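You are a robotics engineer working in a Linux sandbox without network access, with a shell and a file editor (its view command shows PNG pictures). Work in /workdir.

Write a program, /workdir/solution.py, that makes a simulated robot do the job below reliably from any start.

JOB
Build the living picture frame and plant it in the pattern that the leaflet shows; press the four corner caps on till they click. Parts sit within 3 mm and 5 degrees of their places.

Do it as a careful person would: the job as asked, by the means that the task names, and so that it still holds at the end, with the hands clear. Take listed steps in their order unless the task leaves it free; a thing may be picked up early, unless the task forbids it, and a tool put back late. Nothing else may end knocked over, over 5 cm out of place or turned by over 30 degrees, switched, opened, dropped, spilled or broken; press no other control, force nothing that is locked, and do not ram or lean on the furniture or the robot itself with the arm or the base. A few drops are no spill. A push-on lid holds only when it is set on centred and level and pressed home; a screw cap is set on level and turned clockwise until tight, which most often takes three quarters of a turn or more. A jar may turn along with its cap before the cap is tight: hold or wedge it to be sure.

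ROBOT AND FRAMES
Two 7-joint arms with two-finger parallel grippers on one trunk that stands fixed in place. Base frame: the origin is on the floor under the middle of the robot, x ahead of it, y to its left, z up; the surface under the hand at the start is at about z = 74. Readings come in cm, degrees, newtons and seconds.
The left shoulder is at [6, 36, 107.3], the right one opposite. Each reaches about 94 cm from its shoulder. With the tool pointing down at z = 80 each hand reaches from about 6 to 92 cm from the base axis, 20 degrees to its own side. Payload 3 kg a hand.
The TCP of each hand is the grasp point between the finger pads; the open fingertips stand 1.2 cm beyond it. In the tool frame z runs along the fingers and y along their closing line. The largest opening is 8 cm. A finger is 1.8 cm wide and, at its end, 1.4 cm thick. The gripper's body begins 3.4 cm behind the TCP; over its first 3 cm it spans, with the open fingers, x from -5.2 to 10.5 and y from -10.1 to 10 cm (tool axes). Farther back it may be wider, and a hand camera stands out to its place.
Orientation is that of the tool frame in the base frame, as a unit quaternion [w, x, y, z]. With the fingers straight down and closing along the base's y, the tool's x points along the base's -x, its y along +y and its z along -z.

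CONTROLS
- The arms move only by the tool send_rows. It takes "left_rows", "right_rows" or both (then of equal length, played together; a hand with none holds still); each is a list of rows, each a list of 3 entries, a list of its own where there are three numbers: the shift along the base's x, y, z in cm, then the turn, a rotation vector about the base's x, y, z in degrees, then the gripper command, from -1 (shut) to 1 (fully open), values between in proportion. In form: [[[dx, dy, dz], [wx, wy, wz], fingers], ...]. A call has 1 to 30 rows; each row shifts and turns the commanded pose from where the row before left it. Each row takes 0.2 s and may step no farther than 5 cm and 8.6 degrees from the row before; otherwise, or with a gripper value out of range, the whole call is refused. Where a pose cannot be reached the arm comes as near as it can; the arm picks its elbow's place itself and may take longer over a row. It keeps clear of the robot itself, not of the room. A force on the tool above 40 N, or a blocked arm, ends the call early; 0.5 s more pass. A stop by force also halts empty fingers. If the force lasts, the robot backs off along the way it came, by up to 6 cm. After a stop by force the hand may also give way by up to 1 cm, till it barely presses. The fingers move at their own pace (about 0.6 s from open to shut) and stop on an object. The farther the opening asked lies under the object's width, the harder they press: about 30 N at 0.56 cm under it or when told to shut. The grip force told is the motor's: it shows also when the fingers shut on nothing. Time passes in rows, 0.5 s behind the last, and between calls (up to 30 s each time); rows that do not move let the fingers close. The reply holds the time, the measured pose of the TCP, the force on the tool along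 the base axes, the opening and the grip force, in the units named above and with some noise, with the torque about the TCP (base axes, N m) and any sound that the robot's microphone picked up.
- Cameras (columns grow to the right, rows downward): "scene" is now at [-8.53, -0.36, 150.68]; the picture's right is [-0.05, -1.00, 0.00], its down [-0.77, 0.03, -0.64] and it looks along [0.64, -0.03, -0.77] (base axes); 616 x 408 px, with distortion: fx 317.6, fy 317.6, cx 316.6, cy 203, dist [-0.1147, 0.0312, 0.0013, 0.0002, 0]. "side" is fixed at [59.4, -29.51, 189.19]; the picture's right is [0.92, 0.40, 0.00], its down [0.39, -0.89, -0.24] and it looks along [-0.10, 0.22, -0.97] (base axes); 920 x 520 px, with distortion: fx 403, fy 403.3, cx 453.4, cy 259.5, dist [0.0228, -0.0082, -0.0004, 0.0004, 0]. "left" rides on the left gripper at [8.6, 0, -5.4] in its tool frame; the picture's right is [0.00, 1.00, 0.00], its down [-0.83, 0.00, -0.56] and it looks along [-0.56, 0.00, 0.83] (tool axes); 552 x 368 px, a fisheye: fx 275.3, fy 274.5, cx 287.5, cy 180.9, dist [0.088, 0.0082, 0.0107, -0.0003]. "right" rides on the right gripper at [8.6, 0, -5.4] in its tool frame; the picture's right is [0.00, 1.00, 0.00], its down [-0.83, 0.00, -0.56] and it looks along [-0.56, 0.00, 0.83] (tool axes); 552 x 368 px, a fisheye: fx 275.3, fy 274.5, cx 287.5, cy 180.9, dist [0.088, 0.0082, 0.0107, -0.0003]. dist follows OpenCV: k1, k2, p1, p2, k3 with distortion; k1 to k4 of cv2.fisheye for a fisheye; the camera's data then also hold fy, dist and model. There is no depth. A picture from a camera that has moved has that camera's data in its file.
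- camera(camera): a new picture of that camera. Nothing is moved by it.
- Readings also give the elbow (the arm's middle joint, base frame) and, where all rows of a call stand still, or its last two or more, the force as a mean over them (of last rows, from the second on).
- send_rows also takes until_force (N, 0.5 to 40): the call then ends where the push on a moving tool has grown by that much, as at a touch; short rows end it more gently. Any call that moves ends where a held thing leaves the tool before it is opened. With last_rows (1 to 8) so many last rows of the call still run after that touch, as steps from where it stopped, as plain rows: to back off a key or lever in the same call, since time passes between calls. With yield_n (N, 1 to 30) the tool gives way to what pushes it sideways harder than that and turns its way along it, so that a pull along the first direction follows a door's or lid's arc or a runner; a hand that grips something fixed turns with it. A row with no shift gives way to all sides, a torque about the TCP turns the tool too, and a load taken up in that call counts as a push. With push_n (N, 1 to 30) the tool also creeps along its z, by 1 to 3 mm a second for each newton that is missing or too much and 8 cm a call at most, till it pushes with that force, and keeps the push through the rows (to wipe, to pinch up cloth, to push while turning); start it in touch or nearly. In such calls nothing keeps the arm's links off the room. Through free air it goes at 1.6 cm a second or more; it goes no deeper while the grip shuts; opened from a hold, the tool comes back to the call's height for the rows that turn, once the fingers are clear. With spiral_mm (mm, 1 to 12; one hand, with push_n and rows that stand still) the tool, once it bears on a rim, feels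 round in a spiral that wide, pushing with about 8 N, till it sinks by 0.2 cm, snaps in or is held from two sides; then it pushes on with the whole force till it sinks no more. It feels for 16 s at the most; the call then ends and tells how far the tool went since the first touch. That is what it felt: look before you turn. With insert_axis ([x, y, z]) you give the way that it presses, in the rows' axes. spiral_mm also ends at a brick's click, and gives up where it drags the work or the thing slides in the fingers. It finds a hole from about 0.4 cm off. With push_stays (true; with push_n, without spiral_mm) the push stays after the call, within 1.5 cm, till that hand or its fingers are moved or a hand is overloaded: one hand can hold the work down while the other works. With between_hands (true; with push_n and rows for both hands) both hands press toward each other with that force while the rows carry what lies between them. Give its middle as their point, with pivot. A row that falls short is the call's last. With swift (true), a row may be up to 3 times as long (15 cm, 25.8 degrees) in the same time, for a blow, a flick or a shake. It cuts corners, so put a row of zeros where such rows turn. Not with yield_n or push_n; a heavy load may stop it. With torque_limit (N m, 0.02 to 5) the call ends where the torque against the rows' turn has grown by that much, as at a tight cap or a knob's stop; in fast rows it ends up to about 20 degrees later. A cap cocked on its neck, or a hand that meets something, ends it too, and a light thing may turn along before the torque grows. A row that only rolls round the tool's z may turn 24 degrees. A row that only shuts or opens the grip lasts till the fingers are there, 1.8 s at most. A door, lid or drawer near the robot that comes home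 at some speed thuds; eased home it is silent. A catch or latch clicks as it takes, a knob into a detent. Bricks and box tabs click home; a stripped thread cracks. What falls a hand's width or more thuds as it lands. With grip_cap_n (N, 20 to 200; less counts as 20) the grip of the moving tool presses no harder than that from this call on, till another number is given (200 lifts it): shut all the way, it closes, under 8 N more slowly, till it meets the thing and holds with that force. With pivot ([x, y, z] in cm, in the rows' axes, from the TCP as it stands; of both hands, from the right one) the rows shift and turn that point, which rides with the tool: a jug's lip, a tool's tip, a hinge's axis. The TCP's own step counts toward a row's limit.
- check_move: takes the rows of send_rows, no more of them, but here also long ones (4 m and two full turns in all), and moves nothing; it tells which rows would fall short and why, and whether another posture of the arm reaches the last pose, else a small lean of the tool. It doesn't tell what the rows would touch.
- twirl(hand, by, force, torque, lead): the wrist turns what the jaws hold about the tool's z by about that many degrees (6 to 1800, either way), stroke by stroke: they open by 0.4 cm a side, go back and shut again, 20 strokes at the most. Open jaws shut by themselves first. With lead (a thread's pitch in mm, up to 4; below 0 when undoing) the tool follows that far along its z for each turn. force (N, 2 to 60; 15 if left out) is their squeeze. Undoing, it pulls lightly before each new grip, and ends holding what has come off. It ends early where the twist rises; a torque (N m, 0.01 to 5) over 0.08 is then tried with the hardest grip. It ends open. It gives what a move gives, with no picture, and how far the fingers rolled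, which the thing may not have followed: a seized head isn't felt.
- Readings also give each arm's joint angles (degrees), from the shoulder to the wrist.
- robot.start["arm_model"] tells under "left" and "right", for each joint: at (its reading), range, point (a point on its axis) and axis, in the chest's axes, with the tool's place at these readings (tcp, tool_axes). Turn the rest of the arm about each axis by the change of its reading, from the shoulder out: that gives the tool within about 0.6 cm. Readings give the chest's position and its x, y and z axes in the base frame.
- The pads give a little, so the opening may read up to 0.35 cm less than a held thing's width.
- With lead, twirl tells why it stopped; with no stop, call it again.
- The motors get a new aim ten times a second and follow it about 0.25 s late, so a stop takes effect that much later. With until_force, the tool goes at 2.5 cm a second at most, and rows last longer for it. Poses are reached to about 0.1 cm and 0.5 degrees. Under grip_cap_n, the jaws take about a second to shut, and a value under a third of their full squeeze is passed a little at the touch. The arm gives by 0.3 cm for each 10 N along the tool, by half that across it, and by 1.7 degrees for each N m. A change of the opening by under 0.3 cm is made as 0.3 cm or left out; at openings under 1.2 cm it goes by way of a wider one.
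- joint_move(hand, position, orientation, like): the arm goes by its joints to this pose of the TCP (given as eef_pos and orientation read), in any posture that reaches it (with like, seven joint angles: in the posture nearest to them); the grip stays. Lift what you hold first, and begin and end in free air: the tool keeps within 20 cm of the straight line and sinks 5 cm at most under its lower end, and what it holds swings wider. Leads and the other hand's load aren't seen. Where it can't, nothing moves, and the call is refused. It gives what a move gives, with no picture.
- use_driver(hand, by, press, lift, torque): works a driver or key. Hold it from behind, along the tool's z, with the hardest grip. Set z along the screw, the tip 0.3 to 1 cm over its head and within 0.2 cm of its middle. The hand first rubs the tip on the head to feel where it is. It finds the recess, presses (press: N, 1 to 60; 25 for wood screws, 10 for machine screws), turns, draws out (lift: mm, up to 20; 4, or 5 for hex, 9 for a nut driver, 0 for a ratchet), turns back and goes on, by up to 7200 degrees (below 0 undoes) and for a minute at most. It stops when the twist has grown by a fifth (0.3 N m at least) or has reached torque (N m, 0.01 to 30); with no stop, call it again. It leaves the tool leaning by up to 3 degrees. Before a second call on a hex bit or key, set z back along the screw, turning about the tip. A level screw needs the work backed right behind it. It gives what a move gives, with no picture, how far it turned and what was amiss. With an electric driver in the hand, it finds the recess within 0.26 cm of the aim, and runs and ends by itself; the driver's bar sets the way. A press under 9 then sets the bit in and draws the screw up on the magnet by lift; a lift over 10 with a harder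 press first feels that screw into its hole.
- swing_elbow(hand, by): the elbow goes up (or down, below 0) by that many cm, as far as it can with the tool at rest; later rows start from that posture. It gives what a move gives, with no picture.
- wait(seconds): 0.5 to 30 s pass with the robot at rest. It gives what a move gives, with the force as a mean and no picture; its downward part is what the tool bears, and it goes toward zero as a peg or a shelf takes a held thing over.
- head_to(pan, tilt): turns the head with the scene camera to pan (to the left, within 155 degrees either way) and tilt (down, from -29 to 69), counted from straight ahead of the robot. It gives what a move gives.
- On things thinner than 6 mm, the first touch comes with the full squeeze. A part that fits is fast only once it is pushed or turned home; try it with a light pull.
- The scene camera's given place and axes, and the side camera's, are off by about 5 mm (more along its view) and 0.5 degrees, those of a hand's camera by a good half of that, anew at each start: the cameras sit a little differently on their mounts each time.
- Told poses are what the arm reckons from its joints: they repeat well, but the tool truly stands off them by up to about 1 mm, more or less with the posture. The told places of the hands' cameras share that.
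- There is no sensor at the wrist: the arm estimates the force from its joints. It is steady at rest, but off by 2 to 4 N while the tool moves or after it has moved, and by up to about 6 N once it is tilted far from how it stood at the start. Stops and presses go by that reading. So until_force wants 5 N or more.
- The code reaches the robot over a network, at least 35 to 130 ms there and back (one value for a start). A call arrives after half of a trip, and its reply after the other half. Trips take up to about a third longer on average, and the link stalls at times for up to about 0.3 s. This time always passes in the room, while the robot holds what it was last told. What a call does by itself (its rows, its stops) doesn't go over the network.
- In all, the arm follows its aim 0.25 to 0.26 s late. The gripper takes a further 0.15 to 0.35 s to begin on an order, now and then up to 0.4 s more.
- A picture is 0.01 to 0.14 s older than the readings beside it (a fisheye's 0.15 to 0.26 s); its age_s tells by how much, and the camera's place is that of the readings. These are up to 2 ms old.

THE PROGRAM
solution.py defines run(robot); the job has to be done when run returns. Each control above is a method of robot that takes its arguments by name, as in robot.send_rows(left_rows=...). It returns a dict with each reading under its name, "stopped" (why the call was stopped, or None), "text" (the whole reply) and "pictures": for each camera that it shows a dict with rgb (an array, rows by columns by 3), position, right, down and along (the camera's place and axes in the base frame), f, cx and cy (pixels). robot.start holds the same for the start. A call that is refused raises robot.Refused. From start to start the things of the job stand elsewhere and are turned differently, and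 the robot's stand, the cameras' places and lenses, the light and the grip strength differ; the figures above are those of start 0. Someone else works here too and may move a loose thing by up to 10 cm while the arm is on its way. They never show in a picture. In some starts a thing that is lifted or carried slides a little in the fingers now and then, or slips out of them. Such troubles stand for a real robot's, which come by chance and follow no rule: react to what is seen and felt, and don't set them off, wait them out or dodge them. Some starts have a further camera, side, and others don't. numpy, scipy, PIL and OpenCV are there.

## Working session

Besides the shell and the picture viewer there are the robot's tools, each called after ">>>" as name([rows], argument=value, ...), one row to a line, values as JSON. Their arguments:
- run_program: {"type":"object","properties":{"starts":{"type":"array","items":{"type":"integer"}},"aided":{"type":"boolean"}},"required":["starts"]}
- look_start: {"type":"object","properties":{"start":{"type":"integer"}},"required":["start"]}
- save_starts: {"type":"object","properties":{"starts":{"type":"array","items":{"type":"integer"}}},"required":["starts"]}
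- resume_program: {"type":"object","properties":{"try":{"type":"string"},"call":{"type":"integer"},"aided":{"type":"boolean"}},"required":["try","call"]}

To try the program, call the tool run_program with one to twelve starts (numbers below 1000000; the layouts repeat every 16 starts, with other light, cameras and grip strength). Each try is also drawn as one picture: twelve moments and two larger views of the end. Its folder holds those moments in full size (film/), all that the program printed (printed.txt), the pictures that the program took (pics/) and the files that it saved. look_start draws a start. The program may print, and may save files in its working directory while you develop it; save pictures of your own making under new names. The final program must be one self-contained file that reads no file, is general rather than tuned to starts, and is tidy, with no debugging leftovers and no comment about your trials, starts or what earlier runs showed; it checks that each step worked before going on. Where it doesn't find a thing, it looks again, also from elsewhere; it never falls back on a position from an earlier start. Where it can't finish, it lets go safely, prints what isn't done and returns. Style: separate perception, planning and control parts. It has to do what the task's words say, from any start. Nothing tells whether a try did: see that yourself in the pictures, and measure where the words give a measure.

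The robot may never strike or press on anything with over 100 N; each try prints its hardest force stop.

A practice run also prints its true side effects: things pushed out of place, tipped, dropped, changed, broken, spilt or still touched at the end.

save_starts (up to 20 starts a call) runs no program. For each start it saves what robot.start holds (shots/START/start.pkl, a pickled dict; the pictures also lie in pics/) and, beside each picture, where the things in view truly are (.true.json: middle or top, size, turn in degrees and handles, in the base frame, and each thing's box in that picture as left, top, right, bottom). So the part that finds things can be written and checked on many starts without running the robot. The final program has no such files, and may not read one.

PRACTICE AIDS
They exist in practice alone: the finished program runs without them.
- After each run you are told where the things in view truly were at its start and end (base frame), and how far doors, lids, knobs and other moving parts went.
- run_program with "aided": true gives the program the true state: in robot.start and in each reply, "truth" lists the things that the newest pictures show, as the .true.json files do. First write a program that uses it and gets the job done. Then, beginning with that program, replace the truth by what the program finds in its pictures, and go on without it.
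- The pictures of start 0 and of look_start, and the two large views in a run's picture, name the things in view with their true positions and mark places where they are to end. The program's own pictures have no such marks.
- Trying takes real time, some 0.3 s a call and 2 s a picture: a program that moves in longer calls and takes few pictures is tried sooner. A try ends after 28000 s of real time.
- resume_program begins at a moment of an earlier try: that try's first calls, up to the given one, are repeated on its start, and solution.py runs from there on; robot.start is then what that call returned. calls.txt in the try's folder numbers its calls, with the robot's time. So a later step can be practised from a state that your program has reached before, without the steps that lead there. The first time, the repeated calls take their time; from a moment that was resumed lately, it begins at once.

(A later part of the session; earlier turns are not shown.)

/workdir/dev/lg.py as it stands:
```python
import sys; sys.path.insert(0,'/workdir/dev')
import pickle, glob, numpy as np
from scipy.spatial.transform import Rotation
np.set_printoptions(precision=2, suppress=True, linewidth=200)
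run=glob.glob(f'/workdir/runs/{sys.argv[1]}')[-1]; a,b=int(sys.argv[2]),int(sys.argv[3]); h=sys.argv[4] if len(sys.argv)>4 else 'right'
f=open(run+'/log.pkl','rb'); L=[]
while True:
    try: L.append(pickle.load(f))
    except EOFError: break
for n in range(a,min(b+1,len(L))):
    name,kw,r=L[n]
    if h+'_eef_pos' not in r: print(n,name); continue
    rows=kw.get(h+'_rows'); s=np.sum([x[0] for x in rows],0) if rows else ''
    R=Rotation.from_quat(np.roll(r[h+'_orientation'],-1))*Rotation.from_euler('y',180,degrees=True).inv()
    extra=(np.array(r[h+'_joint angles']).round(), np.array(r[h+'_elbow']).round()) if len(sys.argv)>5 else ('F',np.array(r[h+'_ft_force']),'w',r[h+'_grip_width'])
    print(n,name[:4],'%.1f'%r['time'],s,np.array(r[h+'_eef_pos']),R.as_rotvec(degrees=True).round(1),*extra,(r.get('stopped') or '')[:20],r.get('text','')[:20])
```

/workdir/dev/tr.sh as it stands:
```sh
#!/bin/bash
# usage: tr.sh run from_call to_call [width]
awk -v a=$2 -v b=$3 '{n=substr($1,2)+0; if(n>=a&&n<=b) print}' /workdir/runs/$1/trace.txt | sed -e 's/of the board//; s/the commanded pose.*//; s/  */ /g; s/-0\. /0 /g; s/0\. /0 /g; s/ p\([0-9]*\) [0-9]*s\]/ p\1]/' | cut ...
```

```bash
cd /workdir; python3 dev/judge.py 020; python3 dev/plugerr.py 020; for r in runs/020*; do echo $r; grep -c PLAN $r/trace.txt; grep "Mishap\|spiral\|PRESS\|None$" $r/trace.txt | grep -v "heard: snap\|pattern" | cut -c1-130; done
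```

```text
020_start37 1003s long frame(2) 0.09 0.00 0.00 0.00|short frame(2) 0.06 0.00 0.00 0.00|long div(1) 0.06 0.00 0.00 0.00|short div(3) 0.06 0.00 0.00 0.00|plug(8) 0.20 0.10 1.00 0.00
020_start38 999s long frame(2) 0.08 0.00 0.00 0.00|short frame(2) 0.08 0.00 0.00 0.00|long div(1) 0.04 0.00 0.00 0.00|short div(3) 0.08 0.00 0.00 0.00|plug(8) 0.11 0.10 1.00 0.00
020_start41 1548s long frame(2) 0.10 0.00 0.00 0.00|short frame(2) 0.06 0.00 0.00 0.00|long div(1) 0.06 0.00 0.00 0.00|short div(3) 0.14 0.00 2.00 1.00|plug(8) 0.20 0.10 1.00 0.00
020_start45 938s long frame(2) 0.06 0.00 0.00 0.00|short frame(2) 0.09 0.00 0.00 0.00|long div(1) 0.06 0.00 0.00 0.00|short div(3) 0.06 0.00 1.00 0.00|plug(8) 0.13 0.10 1.00 0.00
020_start46 342s long frame(2) 14.58 0.00 0.00 0.00|short frame(2) 26.20 23.60 0.00 20.00|long div(1) 14.71 0.80 0.00 0.00|short div(3) 47.38 1.20 0.00 0.00|plug(8) 31.08 1.40 43.00 20.00
020_start47 1105s long frame(2) 0.07 0.00 0.00 0.00|short frame(2) 0.07 0.00 0.00 0.00|long div(1) 0.07 0.00 0.00 0.00|short div(3) 0.07 0.00 0.00 0.00|plug(8) 0.07 0.10 1.00 0.00
40 mean [ 0.03 -0.  ] sd [0.06 0.08] largest [0.13 0.15 0.18 0.19 0.2  0.2 ]
runs/020_start37
21
[205 p39 313s] Mishap: the board is not where it was.
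runs/020_start38
21
[431 p65 699s] Mishap: something new lies by the plug.
runs/020_start41
34
[91 p26 166s] Mishap: the long side lies otherwise than planned for.
[96 p27 173s] Mishap: the long side lies otherwise than planned for.
[101 p28 179s] Mishap: the long side lies otherwise than planned for.
[126 p31 221s]   spiral stopped in row 4 (right hand): it sank and bears again, or is held from two sides; the commanded pose is n
[139 p34 238s] Mishap: the long side lies otherwise than planned for.
[144 p35 244s] Mishap: the long side lies otherwise than planned for.
[149 p36 254s] Mishap: the long side lies otherwise than planned for.
[208 p44 347s] Mishap: there is no free way for the right hand.
[252 p50 417s] Mishap: the board is not where it was.
[332 p62 564s]   spiral stopped in row 4 (right hand): it sank and bears again, or is held from two sides; the commanded pose is n
[357 p64 607s]   spiral stopped in row 4 (right hand): it sank and bears again, or is held from two sides; the commanded pose is n
[367 p64 617s] PLAN 5.2s None
[553 p93 948s]   spiral None ["right joints allow a turn about the tool's z of: [110.0, -260.0]", 'the right tool went since the f
[643 p107 1092s] Mishap: something new lies by the plug.
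[670 p113 1134s] Mishap: the board is not where it was.
[717 p123 1214s] Mishap: the board is not where it was.
[764 p133 1292s] Mishap: the board is not where it was.
runs/020_start45
25
[186 p36 284s]   spiral stopped in row 4 (right hand): it sank and bears again, or is held from two sides; the commanded pose is n
[200 p39 302s] Mishap: the short side at x 0.0, y -12.3 of the board does not sit in its place.
[420 p67 628s] Mishap: the right arm did not get through: stopped in row 13 (right hand): the arm was blocked; the commanded pose 
[423 p67 632s] Mishap: the right arm did not get through: stopped in row 3 (right hand): the arm was blocked; the commanded pose i
[426 p67 636s] Mishap: the right arm did not get through: stopped in row 2 (right hand): the arm was blocked (forearm on something
[429 p67 640s] Mishap: the right arm did not get through: stopped in row 4 (right hand): the arm was blocked; the commanded pose i
[432 p67 644s] Mishap: the right arm did not get through: stopped in row 2 (right hand): the arm was blocked (forearm on something
runs/020_start46
6
[160 p33 264s] Mishap: there is no free way for the right hand.
[161 p33 266s] Mishap: there is no free way for the right hand.
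[186 p36 314s] Mishap: the right arm did not get through: stopped in row 9 (right hand): the arm was blocked (forearm on something
[188 p36 317s] Mishap: the right arm did not get through: stopped in row 2 (right hand): the arm was blocked (forearm on something
[190 p36 320s] Mishap: the right arm did not get through: stopped in row 2 (right hand): the arm was blocked (forearm on something
[192 p36 322s] Mishap: the right arm did not get through: stopped in row 3 (right hand): the arm was blocked (forearm on something
[194 p36 323s] Mishap: the right arm did not get through: stopped in row 2 (right hand): the arm was blocked (forearm on something
[196 p36 326s] Mishap: the right arm did not get through: stopped in row 2 (right hand): the arm was blocked (forearm on something
[198 p36 329s] Mishap: the right arm did not get through: stopped in row 3 (right hand): the arm was blocked (forearm on something
[200 p36 331s] Mishap: the right arm did not get through: stopped in row 3 (right hand): the arm was blocked (forearm on something
[201 p36 332s] Mishap: the right arm did not get through: stopped in row 2 (right hand): the arm was blocked (forearm on something
[202 p36 335s] Mishap: the left arm did not get through: stopped in row 14 (right hand): the arm was blocked (forearm on something
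[204 p36 337s] Mishap: the right arm did not get through: stopped in row 2 (right hand): the arm was blocked; the commanded pose i
[205 p36 338s] Mishap: the right arm did not get through: stopped in row 2 (right hand): the arm was blocked (forearm on something
[208 p36 342s] Mishap: the right arm did not get through: stopped in row 2 (right hand): the arm was blocked (forearm on something
runs/020_start47
22
[129 p28 217s]   spiral stopped in row 4 (right hand): it sank and bears again, or is held from two sides; the commanded pose is n
[206 p39 337s] Mishap: the board is not where it was.
[507 p78 825s] Mishap: the plug slipped out of the fingers.
```

```bash
cd /workdir; dev/tr.sh 020_start46 155 188 210; python3 dev/lg.py 020_start46 166 190 right j | cut -c1-150; python3 dev/lg.py 020_start46 184 186 left j | cut -c1-150; grep "^\[186" runs/020_start46/trace.txt | head -1 | cut -c1-300
```

```text
[160 p33] board [ 0.03 0.03 -0.05] 0.90 [-0.06 -0.07 0.02]
[160 p33] examine True 1 [ 0.08 0.03 0 ] [0.08 0.23]
[160 p33] PLAN 1.5s short side [65.5, -47.8, 75.1] t90 -> short side at x 0.0, y -12.3 r c13.9 o6.2 k0 g[-1.4, 1.3, 0.0] yaw 9>135 tilt 0>45 l c0.0 o4.2 k0 g[3.9, -0.0, 1.0] yaw -151>-0 tilt 90>20
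[160 p33] Mishap: there is no free way for the right hand.
[161 p33] PLAN 1.5s short side [65.5, -47.8, 75.1] t90 -> short side at x 0.0, y -12.3 r c15.9 o6.2 k0 g[-1.4, 1.3, 0.0] yaw 9>135 tilt 0>45 l c0.0 o4.2 k0 g[3.9, -0.0, 1.0] yaw -151>-0 tilt 90>20
[161 p33] Mishap: there is no free way for the right hand.
[162 p33] PLAN 1.5s short side [65.5, -47.8, 75.1] t90 -> short side at x 0.0, y -12.3 r c17.8 o6.2 k0 g[4.2, 1.2, 0.0] yaw 9>135 tilt 0>45 l c0.0 o4.2 k0 g[-1.1, 0.0, 1.0] yaw -191>-180 tilt 90>20
[165 p34] track True [0 -0.02 0.01 -0.01 -0.04 0.04] sup 0.96
[170 p34] hold 3.92
[175 p35] held [-0.02 0 -0.03 0.05 0.13 -0.25] sup 0.86
[178 p36] track True [ 0.06 -0.04 0.15 -0.21 -0.11 0.13] sup 0.85
[183 p36] hold 1.96
[186 p36] !! [] stopped in row 9 (right hand): the arm was blocked (forearm on something outside); 
[186 p36] Mishap: the right arm did not get through: stopped in row 9 (right hand): the arm was blocked (forearm on something outside); 
[188 p36] !! [] stopped in row 2 (right hand): the arm was blocked (forearm on something outside); 
[188 p36] Mishap: the right arm did not get through: stopped in row 2 (right hand): the arm was blocked (forearm on something outside); 
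166 send 277.5 [-0.06 -0.   -0.84] [ 69.66 -47.19  82.03] [-0.   0.   9.1] [-11.  37.   1. 105.  -1.  38. -19.] [ 31. -41. 128.]  
167 send 280.5 [-0.03  0.   -5.12] [ 69.65 -47.16  76.91] [-0.   0.   9.1] [-11.  43.   1. 103.  -1.  34. -19.] [ 33. -41. 125.]  
168 send 282.0 [-0.02 -0.03 -0.6 ] [ 69.63 -47.19  76.28] [-0.   0.   9.1] [-11.  44.   1. 103.  -1.  33. -18.] [ 33. -41. 125.]  
169 send 283.8 [0. 0. 0.] [ 69.6  -47.19  76.26] [-0.   0.   9.1] [-11.  44.   1. 103.  -1.  33. -18.] [ 33. -41. 125.]  
170 wait 285.0  [ 69.6  -47.19  76.26] [-0.   0.   9.1] [-11.  44.   1. 103.  -1.  33. -19.] [ 33. -41. 125.]  
171 send 286.7 [0.  0.  1.8] [ 69.55 -47.17  78.09] [-0.   0.   9.1] [-11.  41.   1. 104.  -1.  35. -19.] [ 33. -41. 126.]  
172 send 288.5 [0.   0.   7.09] [ 69.54 -47.16  85.23] [-0.   0.   9.1] [-11.  33.   1. 106.  -1.  41. -19.] [ 30. -40. 129.]  
173 send 293.6 [-19.08  49.51   6.79] [50.44  2.37 92.  ] [-21.6 -52.7 126.1] [   2.   26.   45.  141.   24.  -29. -125.] [ 25. -30. 133.]  
174 wait 294.8  [50.45  2.37 91.99] [-21.5 -52.7 126.2] [   1.   26.   45.  141.   24.  -29. -125.] [ 25. -30. 133.]  
175 camera
176 send 299.8  [50.45  2.41 91.95] [-21.5 -52.7 126.2] [   2.   26.   45.  141.   24.  -29. -125.] [ 25. -30. 133.]  
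177 wait 301.1  [50.45  2.41 91.95] [-21.5 -52.7 126.2] [   2.   26.   45.  141.   24.  -29. -125.] [ 25. -30. 133.]  
178 camera
179 send 302.2  [50.44  2.43 91.96] [-21.5 -52.7 126.2] [   2.   26.   45.  141.   24.  -29. -125.] [ 25. -30. 133.]  
180 send 305.2  [50.43  2.41 91.97] [-21.5 -52.7 126.2] [   2.   26.   45.  141.   24.  -29. -125.] [ 25. -30. 133.]  
181 send 306.6  [50.44  2.41 91.97] [-21.5 -52.7 126.2] [   2.   26.   45.  141.   24.  -29. -125.] [ 25. -30. 133.]  
182 send 307.9  [50.43  2.42 91.96] [-21.6 -52.7 126.1] [   2.   26.   45.  141.   24.  -29. -125.] [ 25. -30. 133.]  
183 wait 309.1  [50.44  2.42 91.96] [-21.6 -52.7 126.1] [   2.   26.   45.  141.   24.  -29. -125.] [ 25. -30. 133.]  
184 send 310.2 [0. 0. 0.] [50.44  2.42 91.97] [-21.6 -52.7 126.1] [   2.   26.   45.  141.   24.  -29. -125.] [ 25. -30. 133.]  
185 send 312.0 [-3.26 -3.27  4.58] [47.22 -0.89 96.51] [-21.7 -52.8 126.5] [ -19.   13.   63.  152.   16.  -24. -114.] [ 19. -33. 137.]  
186 send 314.4 [  0.78 -25.11   9.66] [ 47.62 -17.45 102.88] [-21.7 -52.6 127.1] [-112.   29.  129.  166.   -6.   -6. -117.] [  8. -49. 137.] stopped 
187 send 315.6 [0. 0. 0.] [ 47.62 -17.48 102.91] [-21.8 -52.4 127.2] [-113.   29.  129.  166.   -6.   -6. -117.] [  8. -49. 137.]  
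188 send 316.6 [ 0.38 -8.52  3.26] [ 47.5  -17.53 102.79] [-21.7 -52.1 127.9] [-113.   29.  129.  166.   -7.   -6. -118.] [  8. -48. 137.] stopped in 
189 send 317.9 [0. 0. 0.] [ 47.52 -17.53 102.77] [-21.7 -52.1 127.9] [-112.   29.  128.  166.   -7.   -6. -118.] [  8. -49. 137.]  
190 send 319.5 [ 0.48 -8.47  3.4 ] [ 47.57 -16.51 102.69] [-21.6 -52.1 127.8] [-111.   28.  129.  165.   -6.   -7. -116.] [  8. -48. 138.] stopped in 
184 send 310.2  [55.26 -0.11 91.85] [-34.7  35.9 -49.9] [ 26.  43.   0.  80.  31.  95. -35.] [ 31.  24. 125.]  
185 send 312.0  [55.26 -0.12 91.85] [-34.7  35.9 -49.9] [ 26.  43.   0.  80.  31.  95. -35.] [ 31.  24. 125.]  
186 send 314.4  [55.24 -0.14 91.85] [-34.7  35.9 -50. ] [ 26.  43.   0.  80.  31.  95. -35.] [ 31.  24. 125.] stopped in row 9 (ri 
[186 p36 314s] !! [] stopped in row 9 (right hand): the arm was blocked (forearm on something outside); the commanded pose is now the measured one
```

```bash
cd /workdir; dev/tr.sh 020_start45 410 440 210; python3 dev/lg.py 020_start45 416 437 right j | cut -c1-150; grep "^\[426" runs/020_start45/trace.txt | head -1 | cut -c1-300; ls runs/020_start45/film runs/020_start46/film
```

```text
[410 p65] lined [ 0 -0.02] [-0.27 0.15 0.08]
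[411 p65] rise 0.08 [0.02 0.03] F [-1.5 -0.4 -0.5]
[414 p66] held [-0.91 0.01 0.2 -0.02 2.64 -0.1 ] sup 0.53
[419 p67] board [-0.02 0.02 0 ] 0.78 [0.2 0.06 0.2 ]
[419 p67] examine True 1 [0 -0.02 0 ] [0.02 0.2 ]
[419 p67] PLAN 0.5s purple plug [53.3, 23.7, 76.5] t0 -> purple plug at x 2.9, y 8.7 l c0.8 o6.7 k0 g[0.0, -0.0, 1.8] yaw 29>0 tilt 0>0
[420 p67] !! [] stopped in row 13 (right hand): the arm was blocked; 
[420 p67] Mishap: the right arm did not get through: stopped in row 13 (right hand): the arm was blocked; 
[422 p67] PLAN 0.5s purple plug [53.3, 23.7, 76.5] t0 -> purple plug at x 2.9, y 8.7 l c0.8 o6.7 k0 g[-0.0, -0.0, 1.8] yaw -61>0 tilt 0>0
[423 p67] !! [] stopped in row 3 (right hand): the arm was blocked; 
[423 p67] Mishap: the right arm did not get through: stopped in row 3 (right hand): the arm was blocked; 
[425 p67] PLAN 0.5s purple plug [51.6, 47.2, 76.1] t12 -> purple plug at x 2.9, y 8.7 l c1.2 o6.7 k0 g[0.0, 0.0, 1.8] yaw 95>0 tilt 12>0
[426 p67] !! [] stopped in row 2 (right hand): the arm was blocked (forearm on something outside); 
[426 p67] Mishap: the right arm did not get through: stopped in row 2 (right hand): the arm was blocked (forearm on something outside); 
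[428 p67] PLAN 0.5s purple plug [51.6, 47.2, 76.1] t12 -> purple plug at x 2.9, y 8.7 l c1.4 o6.7 k0 g[0.0, 0.3, 1.8] yaw -85>0 tilt 2>10
[429 p67] !! [] stopped in row 4 (right hand): the arm was blocked; 
[429 p67] Mishap: the right arm did not get through: stopped in row 4 (right hand): the arm was blocked; 
[431 p67] PLAN 0.5s purple plug [53.3, 23.7, 76.5] t0 -> purple plug at x 2.9, y 8.7 l c1.7 o6.7 k0 g[-0.0, 0.0, 1.8] yaw -151>0 tilt 0>0
[432 p67] !! [] stopped in row 2 (right hand): the arm was blocked (forearm on something outside); 
[432 p67] Mishap: the right arm did not get through: stopped in row 2 (right hand): the arm was blocked (forearm on something outside); 
[434 p67] PLAN 0.5s purple plug [53.3, 23.7, 76.5] t0 -> purple plug at x 2.9, y 8.7 l c2.5 o6.7 k0 g[-0.3, 0.0, 1.8] yaw 29>0 tilt 10>10
[438 p68] track True [ 0 0 0.01 -0.01 -0.01 -0.08] sup 0.84
416 wait 620.4  [54.33 -5.25 79.  ] [-0.3  0.6  0.5] [ 57.  34. -23. 120.  26.  31.  14.] [ 22. -18. 129.]  
417 send 622.1 [0.  0.  6.5] [54.32 -5.26 85.52] [-0.3  0.5  0.5] [ 60.  26. -28. 121.  20.  37.  18.] [ 19. -20. 132.]  
418 wait 623.3  [54.31 -5.25 85.51] [-0.3  0.6  0.5] [ 60.  26. -28. 121.  20.  37.  18.] [ 19. -20. 132.]  
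419 camera
420 send 628.1 [-17.31 -32.75  17.63] [ 41.14 -29.83  98.52] [-0.  -0.2  0.3] [ 42. -32. -34. 159. -23.  50.  27.] [  1. -47. 138.] stopped in row 13 
421 send 629.2  [ 41.12 -29.8   98.53] [-0.  -0.2  0.3] [ 42. -32. -34. 159. -23.  50.  27.] [  1. -47. 138.]  
422 send 630.3 [0. 0. 0.] [ 41.12 -29.8   98.53] [-0.  -0.2  0.3] [ 42. -32. -34. 159. -23.  50.  27.] [  1. -47. 138.]  
423 send 631.9 [-4.12 -8.2   4.61] [ 40.24 -31.52  99.43] [-0.1 -0.2  0.3] [ 40. -36. -34. 160. -24.  53.  26.] [ -1. -48. 137.] stopped in row 3 (ri 
424 send 632.9  [ 40.23 -31.5   99.43] [-0.1 -0.2  0.3] [ 40. -36. -34. 160. -24.  53.  26.] [ -1. -48. 137.]  
425 send 633.8 [0. 0. 0.] [ 40.21 -31.49  99.44] [-0.1 -0.1  0.3] [ 40. -36. -34. 160. -24.  53.  26.] [ -1. -48. 137.]  
426 send 636.0 [-3.21 -6.51  3.7 ] [ 40.07 -31.78  99.57] [-0.3  0.   0.3] [ 36. -35. -31. 160. -22.  53.  24.] [ -2. -47. 137.] stopped in row 2 (ri 
427 send 636.9  [ 40.07 -31.76  99.57] [-0.3  0.   0.3] [ 36. -35. -31. 160. -22.  53.  24.] [ -2. -47. 137.]  
428 send 637.9 [0. 0. 0.] [ 40.07 -31.76  99.57] [-0.3  0.   0.3] [ 36. -35. -31. 160. -22.  53.  24.] [ -2. -47. 137.]  
429 send 639.6 [-3.07 -6.24  3.57] [ 38.99 -33.79 100.68] [-0.3  0.   0.3] [ 33. -40. -31. 161. -23.  57.  22.] [ -4. -48. 136.] stopped in row 4 (ri 
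430 send 640.5  [ 39.01 -33.8  100.71] [-0.3  0.   0.3] [ 33. -40. -31. 161. -23.  57.  22.] [ -4. -48. 136.]  
431 send 641.7 [0. 0. 0.] [ 39.   -33.79 100.72] [-0.3  0.   0.3] [ 33. -40. -31. 161. -23.  57.  22.] [ -4. -48. 136.]  
432 send 643.9 [-2.   -4.21  2.42] [ 38.8  -34.23 100.84] [-0.5  0.1  0.5] [ 30. -39. -27. 161. -21.  57.  19.] [ -5. -46. 136.] stopped in row 2 (ri 
433 send 645.0  [ 38.81 -34.2  100.86] [-0.5  0.   0.5] [ 30. -39. -27. 161. -21.  57.  19.] [ -5. -46. 136.]  
434 send 646.2 [0. 0. 0.] [ 38.81 -34.2  100.86] [-0.6  0.1  0.5] [ 30. -39. -27. 161. -21.  57.  19.] [ -5. -46. 136.]  
435 send 647.8 [-1.81 -3.8   2.28] [ 36.92 -38.01 103.09] [ 0.1 -0.1  0. ] [ 25. -47. -28. 162. -23.  63.  15.] [ -9. -47. 134.]  
436 send 650.6  [ 36.95 -37.98 103.09] [-0.  -0.1  0.1] [ 25. -47. -28. 162. -23.  63.  15.] [ -9. -47. 134.]  
437 wait 651.8  [ 36.94 -37.97 103.09] [-0.   0.   0.1] [ 25. -47. -28. 162. -23.  63.  15.] [ -9. -47. 134.]  
[426 p67 636s] !! [] stopped in row 2 (right hand): the arm was blocked (forearm on something outside); the commanded pose is now the measured one
runs/020_start45/film:
00_0s.png
01_37s.png
02_72s.png
03_98s.png
04_166s.png
05_236s.png
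06_330s.png
07_464s.png
08_636s.png
09_744s.png
10_870s.png
11_938s.png

runs/020_start46/film:
00_0s.png
01_19s.png
02_38s.png
03_63s.png
04_82s.png
05_104s.png
06_149s.png
07_176s.png
08_208s.png
09_257s.png
10_309s.png
11_342s.png
```

```bash
cd /workdir && wc -l src/*.py && ls runs | tail -20
```

```text
   176 src/10_geometry.py
   186 src/20_kit.py
   145 src/30_views.py
   141 src/35_fit.py
   147 src/40_bench.py
   208 src/45_find.py
   240 src/50_scene.py
   402 src/60_plan.py
   163 src/70_control.py
   268 src/75_skills.py
   208 src/80_job.py
  2284 total
011_start7
013_start15
013_start2
013_start3
014_start3
015_start0
015_start14
015_start15
015_start3
015_start9
016_start14
017_start14
018_start0
019_start0
020_start37
020_start38
020_start41
020_start45
020_start46
020_start47
```

```bash
cd /workdir && cat src/10_geometry.py src/20_kit.py
```

```text
"""Builds the living picture frame and plants it in the pattern of the leaflet.

The file has five parts: geometry, the kit's models, perception, planning and
control; the job itself comes last. Lengths are in cm, angles in degrees, and a
pose is a 4 x 4 matrix in the robot's base frame unless it says otherwise.
"""
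import itertools
from collections import Counter
from contextlib import suppress
from dataclasses import dataclass, field
from functools import cache, cached_property

import cv2
import numpy as np
from scipy.optimize import linear_sum_assignment
from scipy.spatial.transform import Rotation

# ======================================================================
# Geometry
# ======================================================================

X, Y, Z = np.eye(3)


def unit(vectors):
    return vectors / np.maximum(np.linalg.norm(vectors, axis=-1, keepdims=True), 1e-9)


def make_pose(axes=np.eye(3), place=(0.0, 0.0, 0.0)):
    pose = np.zeros(np.shape(axes)[:-2] + (4, 4))
    pose[..., :3, :3], pose[..., :3, 3], pose[..., 3, 3] = axes, place, 1.0
    return pose


def shift(*place):
    return make_pose(place=np.ravel(place))


def raised(poses, height):
    return shift(0, 0, height) @ poses


def turn(axis, degrees):
    vectors = unit(np.asarray(axis, float)) * np.asarray(degrees, float)[..., None]
    return make_pose(Rotation.from_rotvec(vectors, degrees=True).as_matrix())


def small_motion(steps):
    """The pose for three shifts followed by a rotation vector."""
    steps = np.asarray(steps, float)
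    return make_pose(Rotation.from_rotvec(steps[..., 3:], degrees=True).as_matrix(), steps[..., :3])


def rotation_vector(pose):
    return Rotation.from_matrix(pose[..., :3, :3]).as_rotvec(degrees=True)


def inverse(pose):
    return np.linalg.inv(pose)


def carry(pose, points):
    """The points as the pose, or each of several poses, places them."""
    if pose.ndim == 2:
        return points @ pose[:3, :3].T + pose[:3, 3]
    return points @ pose[:, :3, :3].transpose(0, 2, 1) + pose[:, None, :3, 3]


def angle_between(a, b):
    return np.degrees(np.arccos(np.clip(np.sum(unit(a) * unit(b), axis=-1), -1.0, 1.0)))


def swing(source, target):
    """The least turn that takes one direction into another."""
    axis = np.cross(source, target)
    return turn(axis if np.linalg.norm(axis) > 1e-6 else X, angle_between(source, target))


def turned_in_place(pose, rotation):
    return make_pose(rotation[..., :3, :3] @ pose[..., :3, :3], pose[..., :3, 3])


def distance(a, b):
    return float(np.linalg.norm(a[:3, 3] - b[:3, 3]))


def small_size(motion):
    """One measure for a small motion, in which 10 degrees count as much as 1 cm."""
    return float(np.linalg.norm(motion[:3, 3]) + np.linalg.norm(rotation_vector(motion)) / 10)


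class Boxes:
    """A set of oriented boxes, the stand-in for anything solid."""

    def __init__(self, poses=(), halves=()):
        self.poses = np.reshape(np.asarray(poses, float), (-1, 4, 4))
        self.halves = np.reshape(np.asarray(halves, float), (-1, 3))

    @classmethod
    def spanning(cls, *spans):
        """Boxes along the axes, each given as (x0, x1, y0, y1, z0, z1)."""
        spans = np.reshape(spans, (-1, 3, 2))
        return cls([shift(span.mean(1)) for span in spans], np.abs(np.diff(spans)) / 2)

    @classmethod
    def union(cls, sets):
        return sum(sets, cls())

    def __add__(self, other):
        return Boxes(np.concatenate([self.poses, other.poses]), np.concatenate([self.halves, other.halves]))

    def moved(self, pose):
        return Boxes(pose @ self.poses, self.halves)

    def grown(self, margin):
        return Boxes(self.poses, np.maximum(self.halves + margin, 0.01))

    def near(self, point, radius):
        keep = np.linalg.norm(np.maximum(np.abs(self.local(point[None])[:, 0]) - self.halves, 0), axis=1) < radius
        return Boxes(self.poses[keep], self.halves[keep])

    def local(self, points):
        """The points in every box's own frame: boxes x points x 3."""
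        return (points[None] - self.poses[:, None, :3, 3]) @ self.poses[:, :3, :3]

    def corners(self):
        signs = np.array(list(itertools.product((-1, 1), repeat=3)))
        return carry(self.poses, signs * self.halves[:, None])

    def pieces(self, length):
        """The same solid, cut into boxes that are no longer than this."""
        poses, halves = [], []
        for pose, half in zip(self.poses, self.halves):
            counts = np.ceil(2 * half / length).astype(int)
            for index in np.ndindex(*counts):
                poses.append(pose @ shift((2 * np.array(index) + 1 - counts) * half / counts))
                halves.append(half / counts)
        return Boxes(poses, halves)

    def contain(self, points):
        inside = np.zeros(len(points), bool)
        for pose, half in zip(self.poses, self.halves):
            inside |= (np.abs((points - pose[:3, 3]) @ pose[:3, :3]) < half).all(1)
        return inside

    def hide(self, eye, points):
        """For each point, whether a box lies between it and the eye."""
        start = self.local(eye[None])
        ray = self.local(points) - start
        ray[np.abs(ray) < 1e-9] = 1e-9
        middle, spread = -start / ray, self.halves[:, None] / np.abs(ray)
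        enter, leave = (middle - spread).max(2), (middle + spread).min(2)
        return ((enter < leave) & (enter < 1) & (leave > 0)).any(0)

    def clearance(self, others, poses, enough=2.0):
        """The gap to the other boxes for each pose of these (below 0: they overlap)."""
        result = np.full(len(poses), enough)
        for own, half in zip(self.poses, self.halves):
            placed = poses @ own
            offsets = others.local(placed[:, :3, 3])
            apart = np.linalg.norm(np.maximum(np.abs(offsets) - others.halves[:, None], 0), axis=2)
            box, row = np.nonzero(apart < np.linalg.norm(half) + enough)
            axes = others.poses[box, :3, :3].transpose(0, 2, 1) @ placed[row, :3, :3]
            np.minimum.at(result, row, separation(others.halves[box], half, axes, offsets[box, row]))
        return result


def separation(half_a, half_b, axes, offset):
    """The widest gap along any separating axis; box b has these axes and this offset in box a's frame."""
    own = np.broadcast_to(np.eye(3), axes.shape)
    theirs = axes.transpose(0, 2, 1)
    crossed = np.cross(own[:, :, None], theirs[:, None]).reshape(-1, 9, 3)
    tests = unit(np.concatenate([own, theirs, crossed], axis=1))
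    gaps = np.abs(tests @ offset[:, :, None])[..., 0] - (np.abs(tests) @ half_a[:, :, None])[..., 0]
    gaps -= np.abs(tests @ axes) @ half_b
    return np.where(np.linalg.norm(tests, axis=2) > 0.5, gaps, -np.inf).max(1)
# ======================================================================
# The kit, the workplace and the hand
# ======================================================================

PIN_X, PIN_Y, PIN_HEIGHT = 6.4, 12.2, 4.95
BOARD_THICKNESS, GROOVE_DEPTH, FRAME_HEIGHT, CELL_PITCH = 1.2, 0.4, 4.0, 5.8
MAT_THICKNESS, WALL_GAP = 0.9, 14.7
LEAFLET_SIZE, LEAFLET_GAP, LEAFLET_LEAN = (42.0, 29.7), 15.3, 30.0


def outline_edges(rings, spacing):
    """Samples the edges of the solid that these closed rings span.

    Each row holds a point, the edge's direction and the normals of the two faces that meet there.
    """
    rings = np.asarray(rings, float)
    ahead = np.roll(rings, -1, axis=1)
    axis = unit(np.cross(rings[0], ahead[0]).sum(0))
    if axis @ (rings[-1] - rings[0]).mean(0) < 0:
        return outline_edges(rings[::-1], spacing)
    walls = unit(np.cross(ahead[:-1] - rings[:-1] + ahead[1:] - rings[1:], rings[1:] - rings[:-1]))
    lid = np.broadcast_to(axis, walls[:1].shape)
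    faces = np.concatenate([-lid, walls, lid])
    edges = [(rings, ahead, faces[:-1], faces[1:]), (rings[:-1], rings[1:], walls, np.roll(walls, 1, axis=1))]
    rows = []
    for group in edges:
        for start, end, first, second in zip(*(part.reshape(-1, 3) for part in group)):
            count = max(1, round(np.linalg.norm(end - start) / spacing))
            rows += [(start + (end - start) * (i + 0.5) / count, unit(end - start), first, second)
                     for i in range(count)]
    return np.array(rows)


def marking_edges(ring, normal, spacing):
    """Samples a closed line that lies in a face, such as the rim of a hole."""
    rows = []
    for start, end in zip(ring, np.roll(ring, -1, axis=0)):
        count = max(1, round(np.linalg.norm(end - start) / spacing))
        rows += [(start + (end - start) * (i + 0.5) / count, unit(end - start), normal, normal) for i in range(count)]
    return np.array(rows)


def circle(radius, x, y, z, count=16):
    angles = np.arange(count) * 2 * np.pi / count
    return np.stack([x + radius * np.cos(angles), y + radius * np.sin(angles), np.full(count, z)], axis=1)


def rectangle(half_x, half_y, z):
    return np.array([(-half_x, -half_y, z), (half_x, -half_y, z), (half_x, half_y, z), (-half_x, half_y, z)])


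def rounded_square(half, radius, z):
    angles = np.radians([quarter * 90 + step * 30 for quarter in range(4) for step in range(4)])
    centres = np.repeat([(1, 1), (-1, 1), (-1, -1), (1, -1)], 4, axis=0) * (half - radius)
    return np.c_[centres + radius * np.c_[np.cos(angles), np.sin(angles)], np.full(16, z)]


def round_block(radius, bottom, top):
    return Boxes.union(Boxes.spanning((-radius, radius, -0.55 * radius, 0.55 * radius, bottom, top)).moved(turn(Z, angle))
                       for angle in (0, 60, 120))


def slat_edges(half_profile, thickness, holes=()):
    """A slat along x, from the half of its side view at positive x, listed from the bottom up."""
    profile = list(half_profile) + [(-x, z) for x, z in reversed(half_profile)]
    rings = [[(x, y, z) for x, z in profile] for y in (-thickness / 2, thickness / 2)]
    rims = [marking_edges(circle(0.39, side * x, 0, z, 12), Z * facing, 1.0)
            for x, z, facing in holes for side in (-1, 1)]
    return np.concatenate([outline_edges(rings, 0.45), *rims])


@dataclass(eq=False)
class Kind:
    """A sort of part. Its frame has x along its length and z up, as it sits in the finished picture."""
    name: str
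    materials: tuple
    count: int
    edges: np.ndarray
    body: Boxes
    bites: tuple          # how far the fingertips may reach down it, the best first
    entry: float          # how far over its seat it may first touch something
    symmetry: int = 2
    rounding: float = 0.0
    crown: Boxes = field(default_factory=Boxes)
    bearing: Boxes = None  # where flat pads get a hold on it, if that is not all of its body

    @cached_property
    def solid(self):
        return self.body + self.crown

    @cached_property
    def half(self):
        return np.abs(self.edges[:, 0]).max((0,))

    @cached_property
    def core(self):
        """Boxes that lie inside the body and may hide its edges."""
        return self.body.grown(-0.13) if self.is_slat else Boxes()

    @property
    def is_slat(self):
        return self.symmetry == 2

    @cached_property
    def rests(self):
        """The ways in which the part may lie: upright, on its side and upside down."""
        return np.array([turn(X, angle) for angle in (0, 90, 180)])

    def depth(self, poses):
        """How far the part's lowest point lies under its middle."""
        return -(poses[..., 2, :3] @ self.edges[::2, 0].T).min(-1)

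    @cached_property
    def twins(self):
        """The turns that leave the part looking the same."""
        return np.array([turn(Z, 360 * k / self.symmetry) for k in range(self.symmetry)])


def notch(middle):
    return [(middle + 0.65, 1.9), (middle + 0.45, 1.7), (middle + 0.45, 0.2),
            (middle - 0.45, 0.2), (middle - 0.45, 1.7), (middle - 0.65, 1.9)]


LONG_SIDE = Kind(
    "long side", ("red",), 2,
    slat_edges([(13.2, -2), (13.2, 0), (11.2, 0), (11.2, 2)], 2.0, [(PIN_Y, 0, 1), (PIN_Y, -2, -1)]),
    Boxes.spanning((-13.2, 13.2, -1, 1, -2, 0), (-11.2, 11.2, -1, 1, -2, 2)), (2.3, 1.7, 0.95), 4.95, rounding=0.1)
SHORT_SIDE = Kind(
    "short side", ("red",), 2,
    slat_edges([(5.4, -2), (5.4, 0), (7.4, 0), (7.4, 2)], 2.0, [(PIN_X, 2, 1), (PIN_X, 0, -1)]),
    Boxes.spanning((-7.4, 7.4, -1, 1, 0, 2), (-5.4, 5.4, -1, 1, -2, 2)), (2.3, 1.7, 0.95), 2.95, rounding=0.1)
LONG_DIVIDER = Kind(
    "long divider", ("pale",), 1,
    slat_edges([(11.05, -1.9), (11.15, -1.8), (11.15, 1.65), (10.9, 1.9), *notch(CELL_PITCH), *notch(0)[:3]], 0.8),
    Boxes.spanning((-11.15, 11.15, -0.4, 0.4, -1.9, 0.2),
                   *[(side * a, side * b, -0.4, 0.4, -1.9, 1.9) for a, b in ((0.45, 5.35), (6.25, 11.15))
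                     for side in (-1, 1)]), (2.2, 1.6, 0.65), 4.4)
SHORT_DIVIDER = Kind(
    "short divider", ("pale",), 3,
    slat_edges([(0.45, 0), (0.45, -1.5), (0.65, -1.7), (5.15, -1.7), (5.3, -1.55), (5.3, 1.45), (5.05, 1.7)], 0.8),
    Boxes.spanning((-5.3, 5.3, -0.4, 0.4, 0, 1.7),
                   *[(side * 0.45, side * 5.3, -0.4, 0.4, -1.7, 1.7) for side in (-1, 1)]), (2.0, 1.5, 0.65), 4.0)
CAP = Kind(
    "cap", ("brass", "gold"), 4,
    outline_edges([circle(radius, 0, 0, z, 24) for radius, z in ((0.88, -0.76), (0.88, 0.44), (0.65, 0.64), (0.25, 0.76))],
                  0.25),
    round_block(0.85, -0.74, 0.74), (1.2, 1.4, 0.95), 0.95, symmetry=24,
    bearing=Boxes.spanning((-0.12, 0.12, -0.9, 0.9, -0.76, 0.44), (-0.25, 0.25, -0.25, 0.25, -0.76, 0.76)))
PLUG = Kind(
    "plug", ("soil",), 8,
    outline_edges([rounded_square(half, 0.6, z) for half, z in ((1.85, -1.5), (2.04, -1.32), (2.27, 1.26), (2.18, 1.5))], 0.3),
    Boxes.spanning((-2.22, 2.22, -1.85, 1.85, -1.45, 1.5), (-1.85, 1.85, -2.22, 2.22, -1.45, 1.5)),
    (0.9, 2.2), 4.0, symmetry=4,
    crown=Boxes.spanning((-0.5, 0.5, -0.5, 0.5, 1.5, 2.5)) + round_block(1.85, 2.2, 3.4) + round_block(1.35, 3.0, 4.45))
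KINDS = (LONG_SIDE, SHORT_SIDE, CAP, LONG_DIVIDER, SHORT_DIVIDER, PLUG)

# The board's frame lies in the middle of its top, with x towards the leaflet and y to the left.
PINS = [(x * PIN_X, y * PIN_Y) for x in (1, -1) for y in (1, -1)]
CELLS = [(x * CELL_PITCH, y * CELL_PITCH) for x in (0.5, -0.5) for y in (1.5, 0.5, -0.5, -1.5)]
BOARD = Kind(
    "base board", ("pale",), 1,
    np.concatenate([outline_edges([rectangle(7.4, 13.2, z) for z in (-BOARD_THICKNESS, 0)], 0.5),
                    marking_edges(rectangle(0.45, 11.2, 0), Z, 0.7)]),
    Boxes.spanning((-7.4, 7.4, -13.2, 13.2, -BOARD_THICKNESS, 0)), (), 0.0,
    crown=Boxes.spanning(*[(x - 0.3, x + 0.3, y - 0.3, y + 0.3, 0, PIN_HEIGHT) for x, y in PINS]))

# The hand in the tool's frame.
FINGERTIP = 1.2
CAMERA_MOUNT = make_pose(np.array([(0, 1, 0), (-0.8274, 0, -0.5616), (-0.5616, 0, 0.8274)]).T, (8.6, 0, -5.4))
POINTING_DOWN = turn(Y, 180)
PALM = Boxes.spanning((-2.3, 2.3, -10.2, 10.2, -7.0, -3.4), (-3.2, 3.2, -10.4, 10.4, -11.5, -6.5),
                      (-5.2, -2.0, -1.9, 1.9, -8.1, -4.2))
CAMERA_BODY = Boxes.spanning((7.3, 11.3, -1.7, 1.7, -8.4, -4.6), (3.0, 8.0, -1.0, 1.0, -10.0, -6.3))
WRIST = Boxes.spanning((-6.5, 6.5, -8.5, 8.5, -15.0, -10.5), (-5.5, 5.5, -5.5, 5.5, -29.0, -15.0))


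def fingers(opening):
    inner = opening / 2
    one = Boxes.spanning((-0.9, 0.9, inner, inner + 1.45, -0.8, FINGERTIP),
                         (-1.05, 1.05, inner + 1.0, inner + 2.65, -3.5, -2.3))
    one += Boxes([shift(0, inner + 1.56, -0.72) @ turn(X, 19.4)], [(0.95, 0.5, 1.85)])
    return one + one.moved(turn(Z, 180))


def hand_boxes(opening):
    return fingers(opening) + PALM + CAMERA_BODY + WRIST
```

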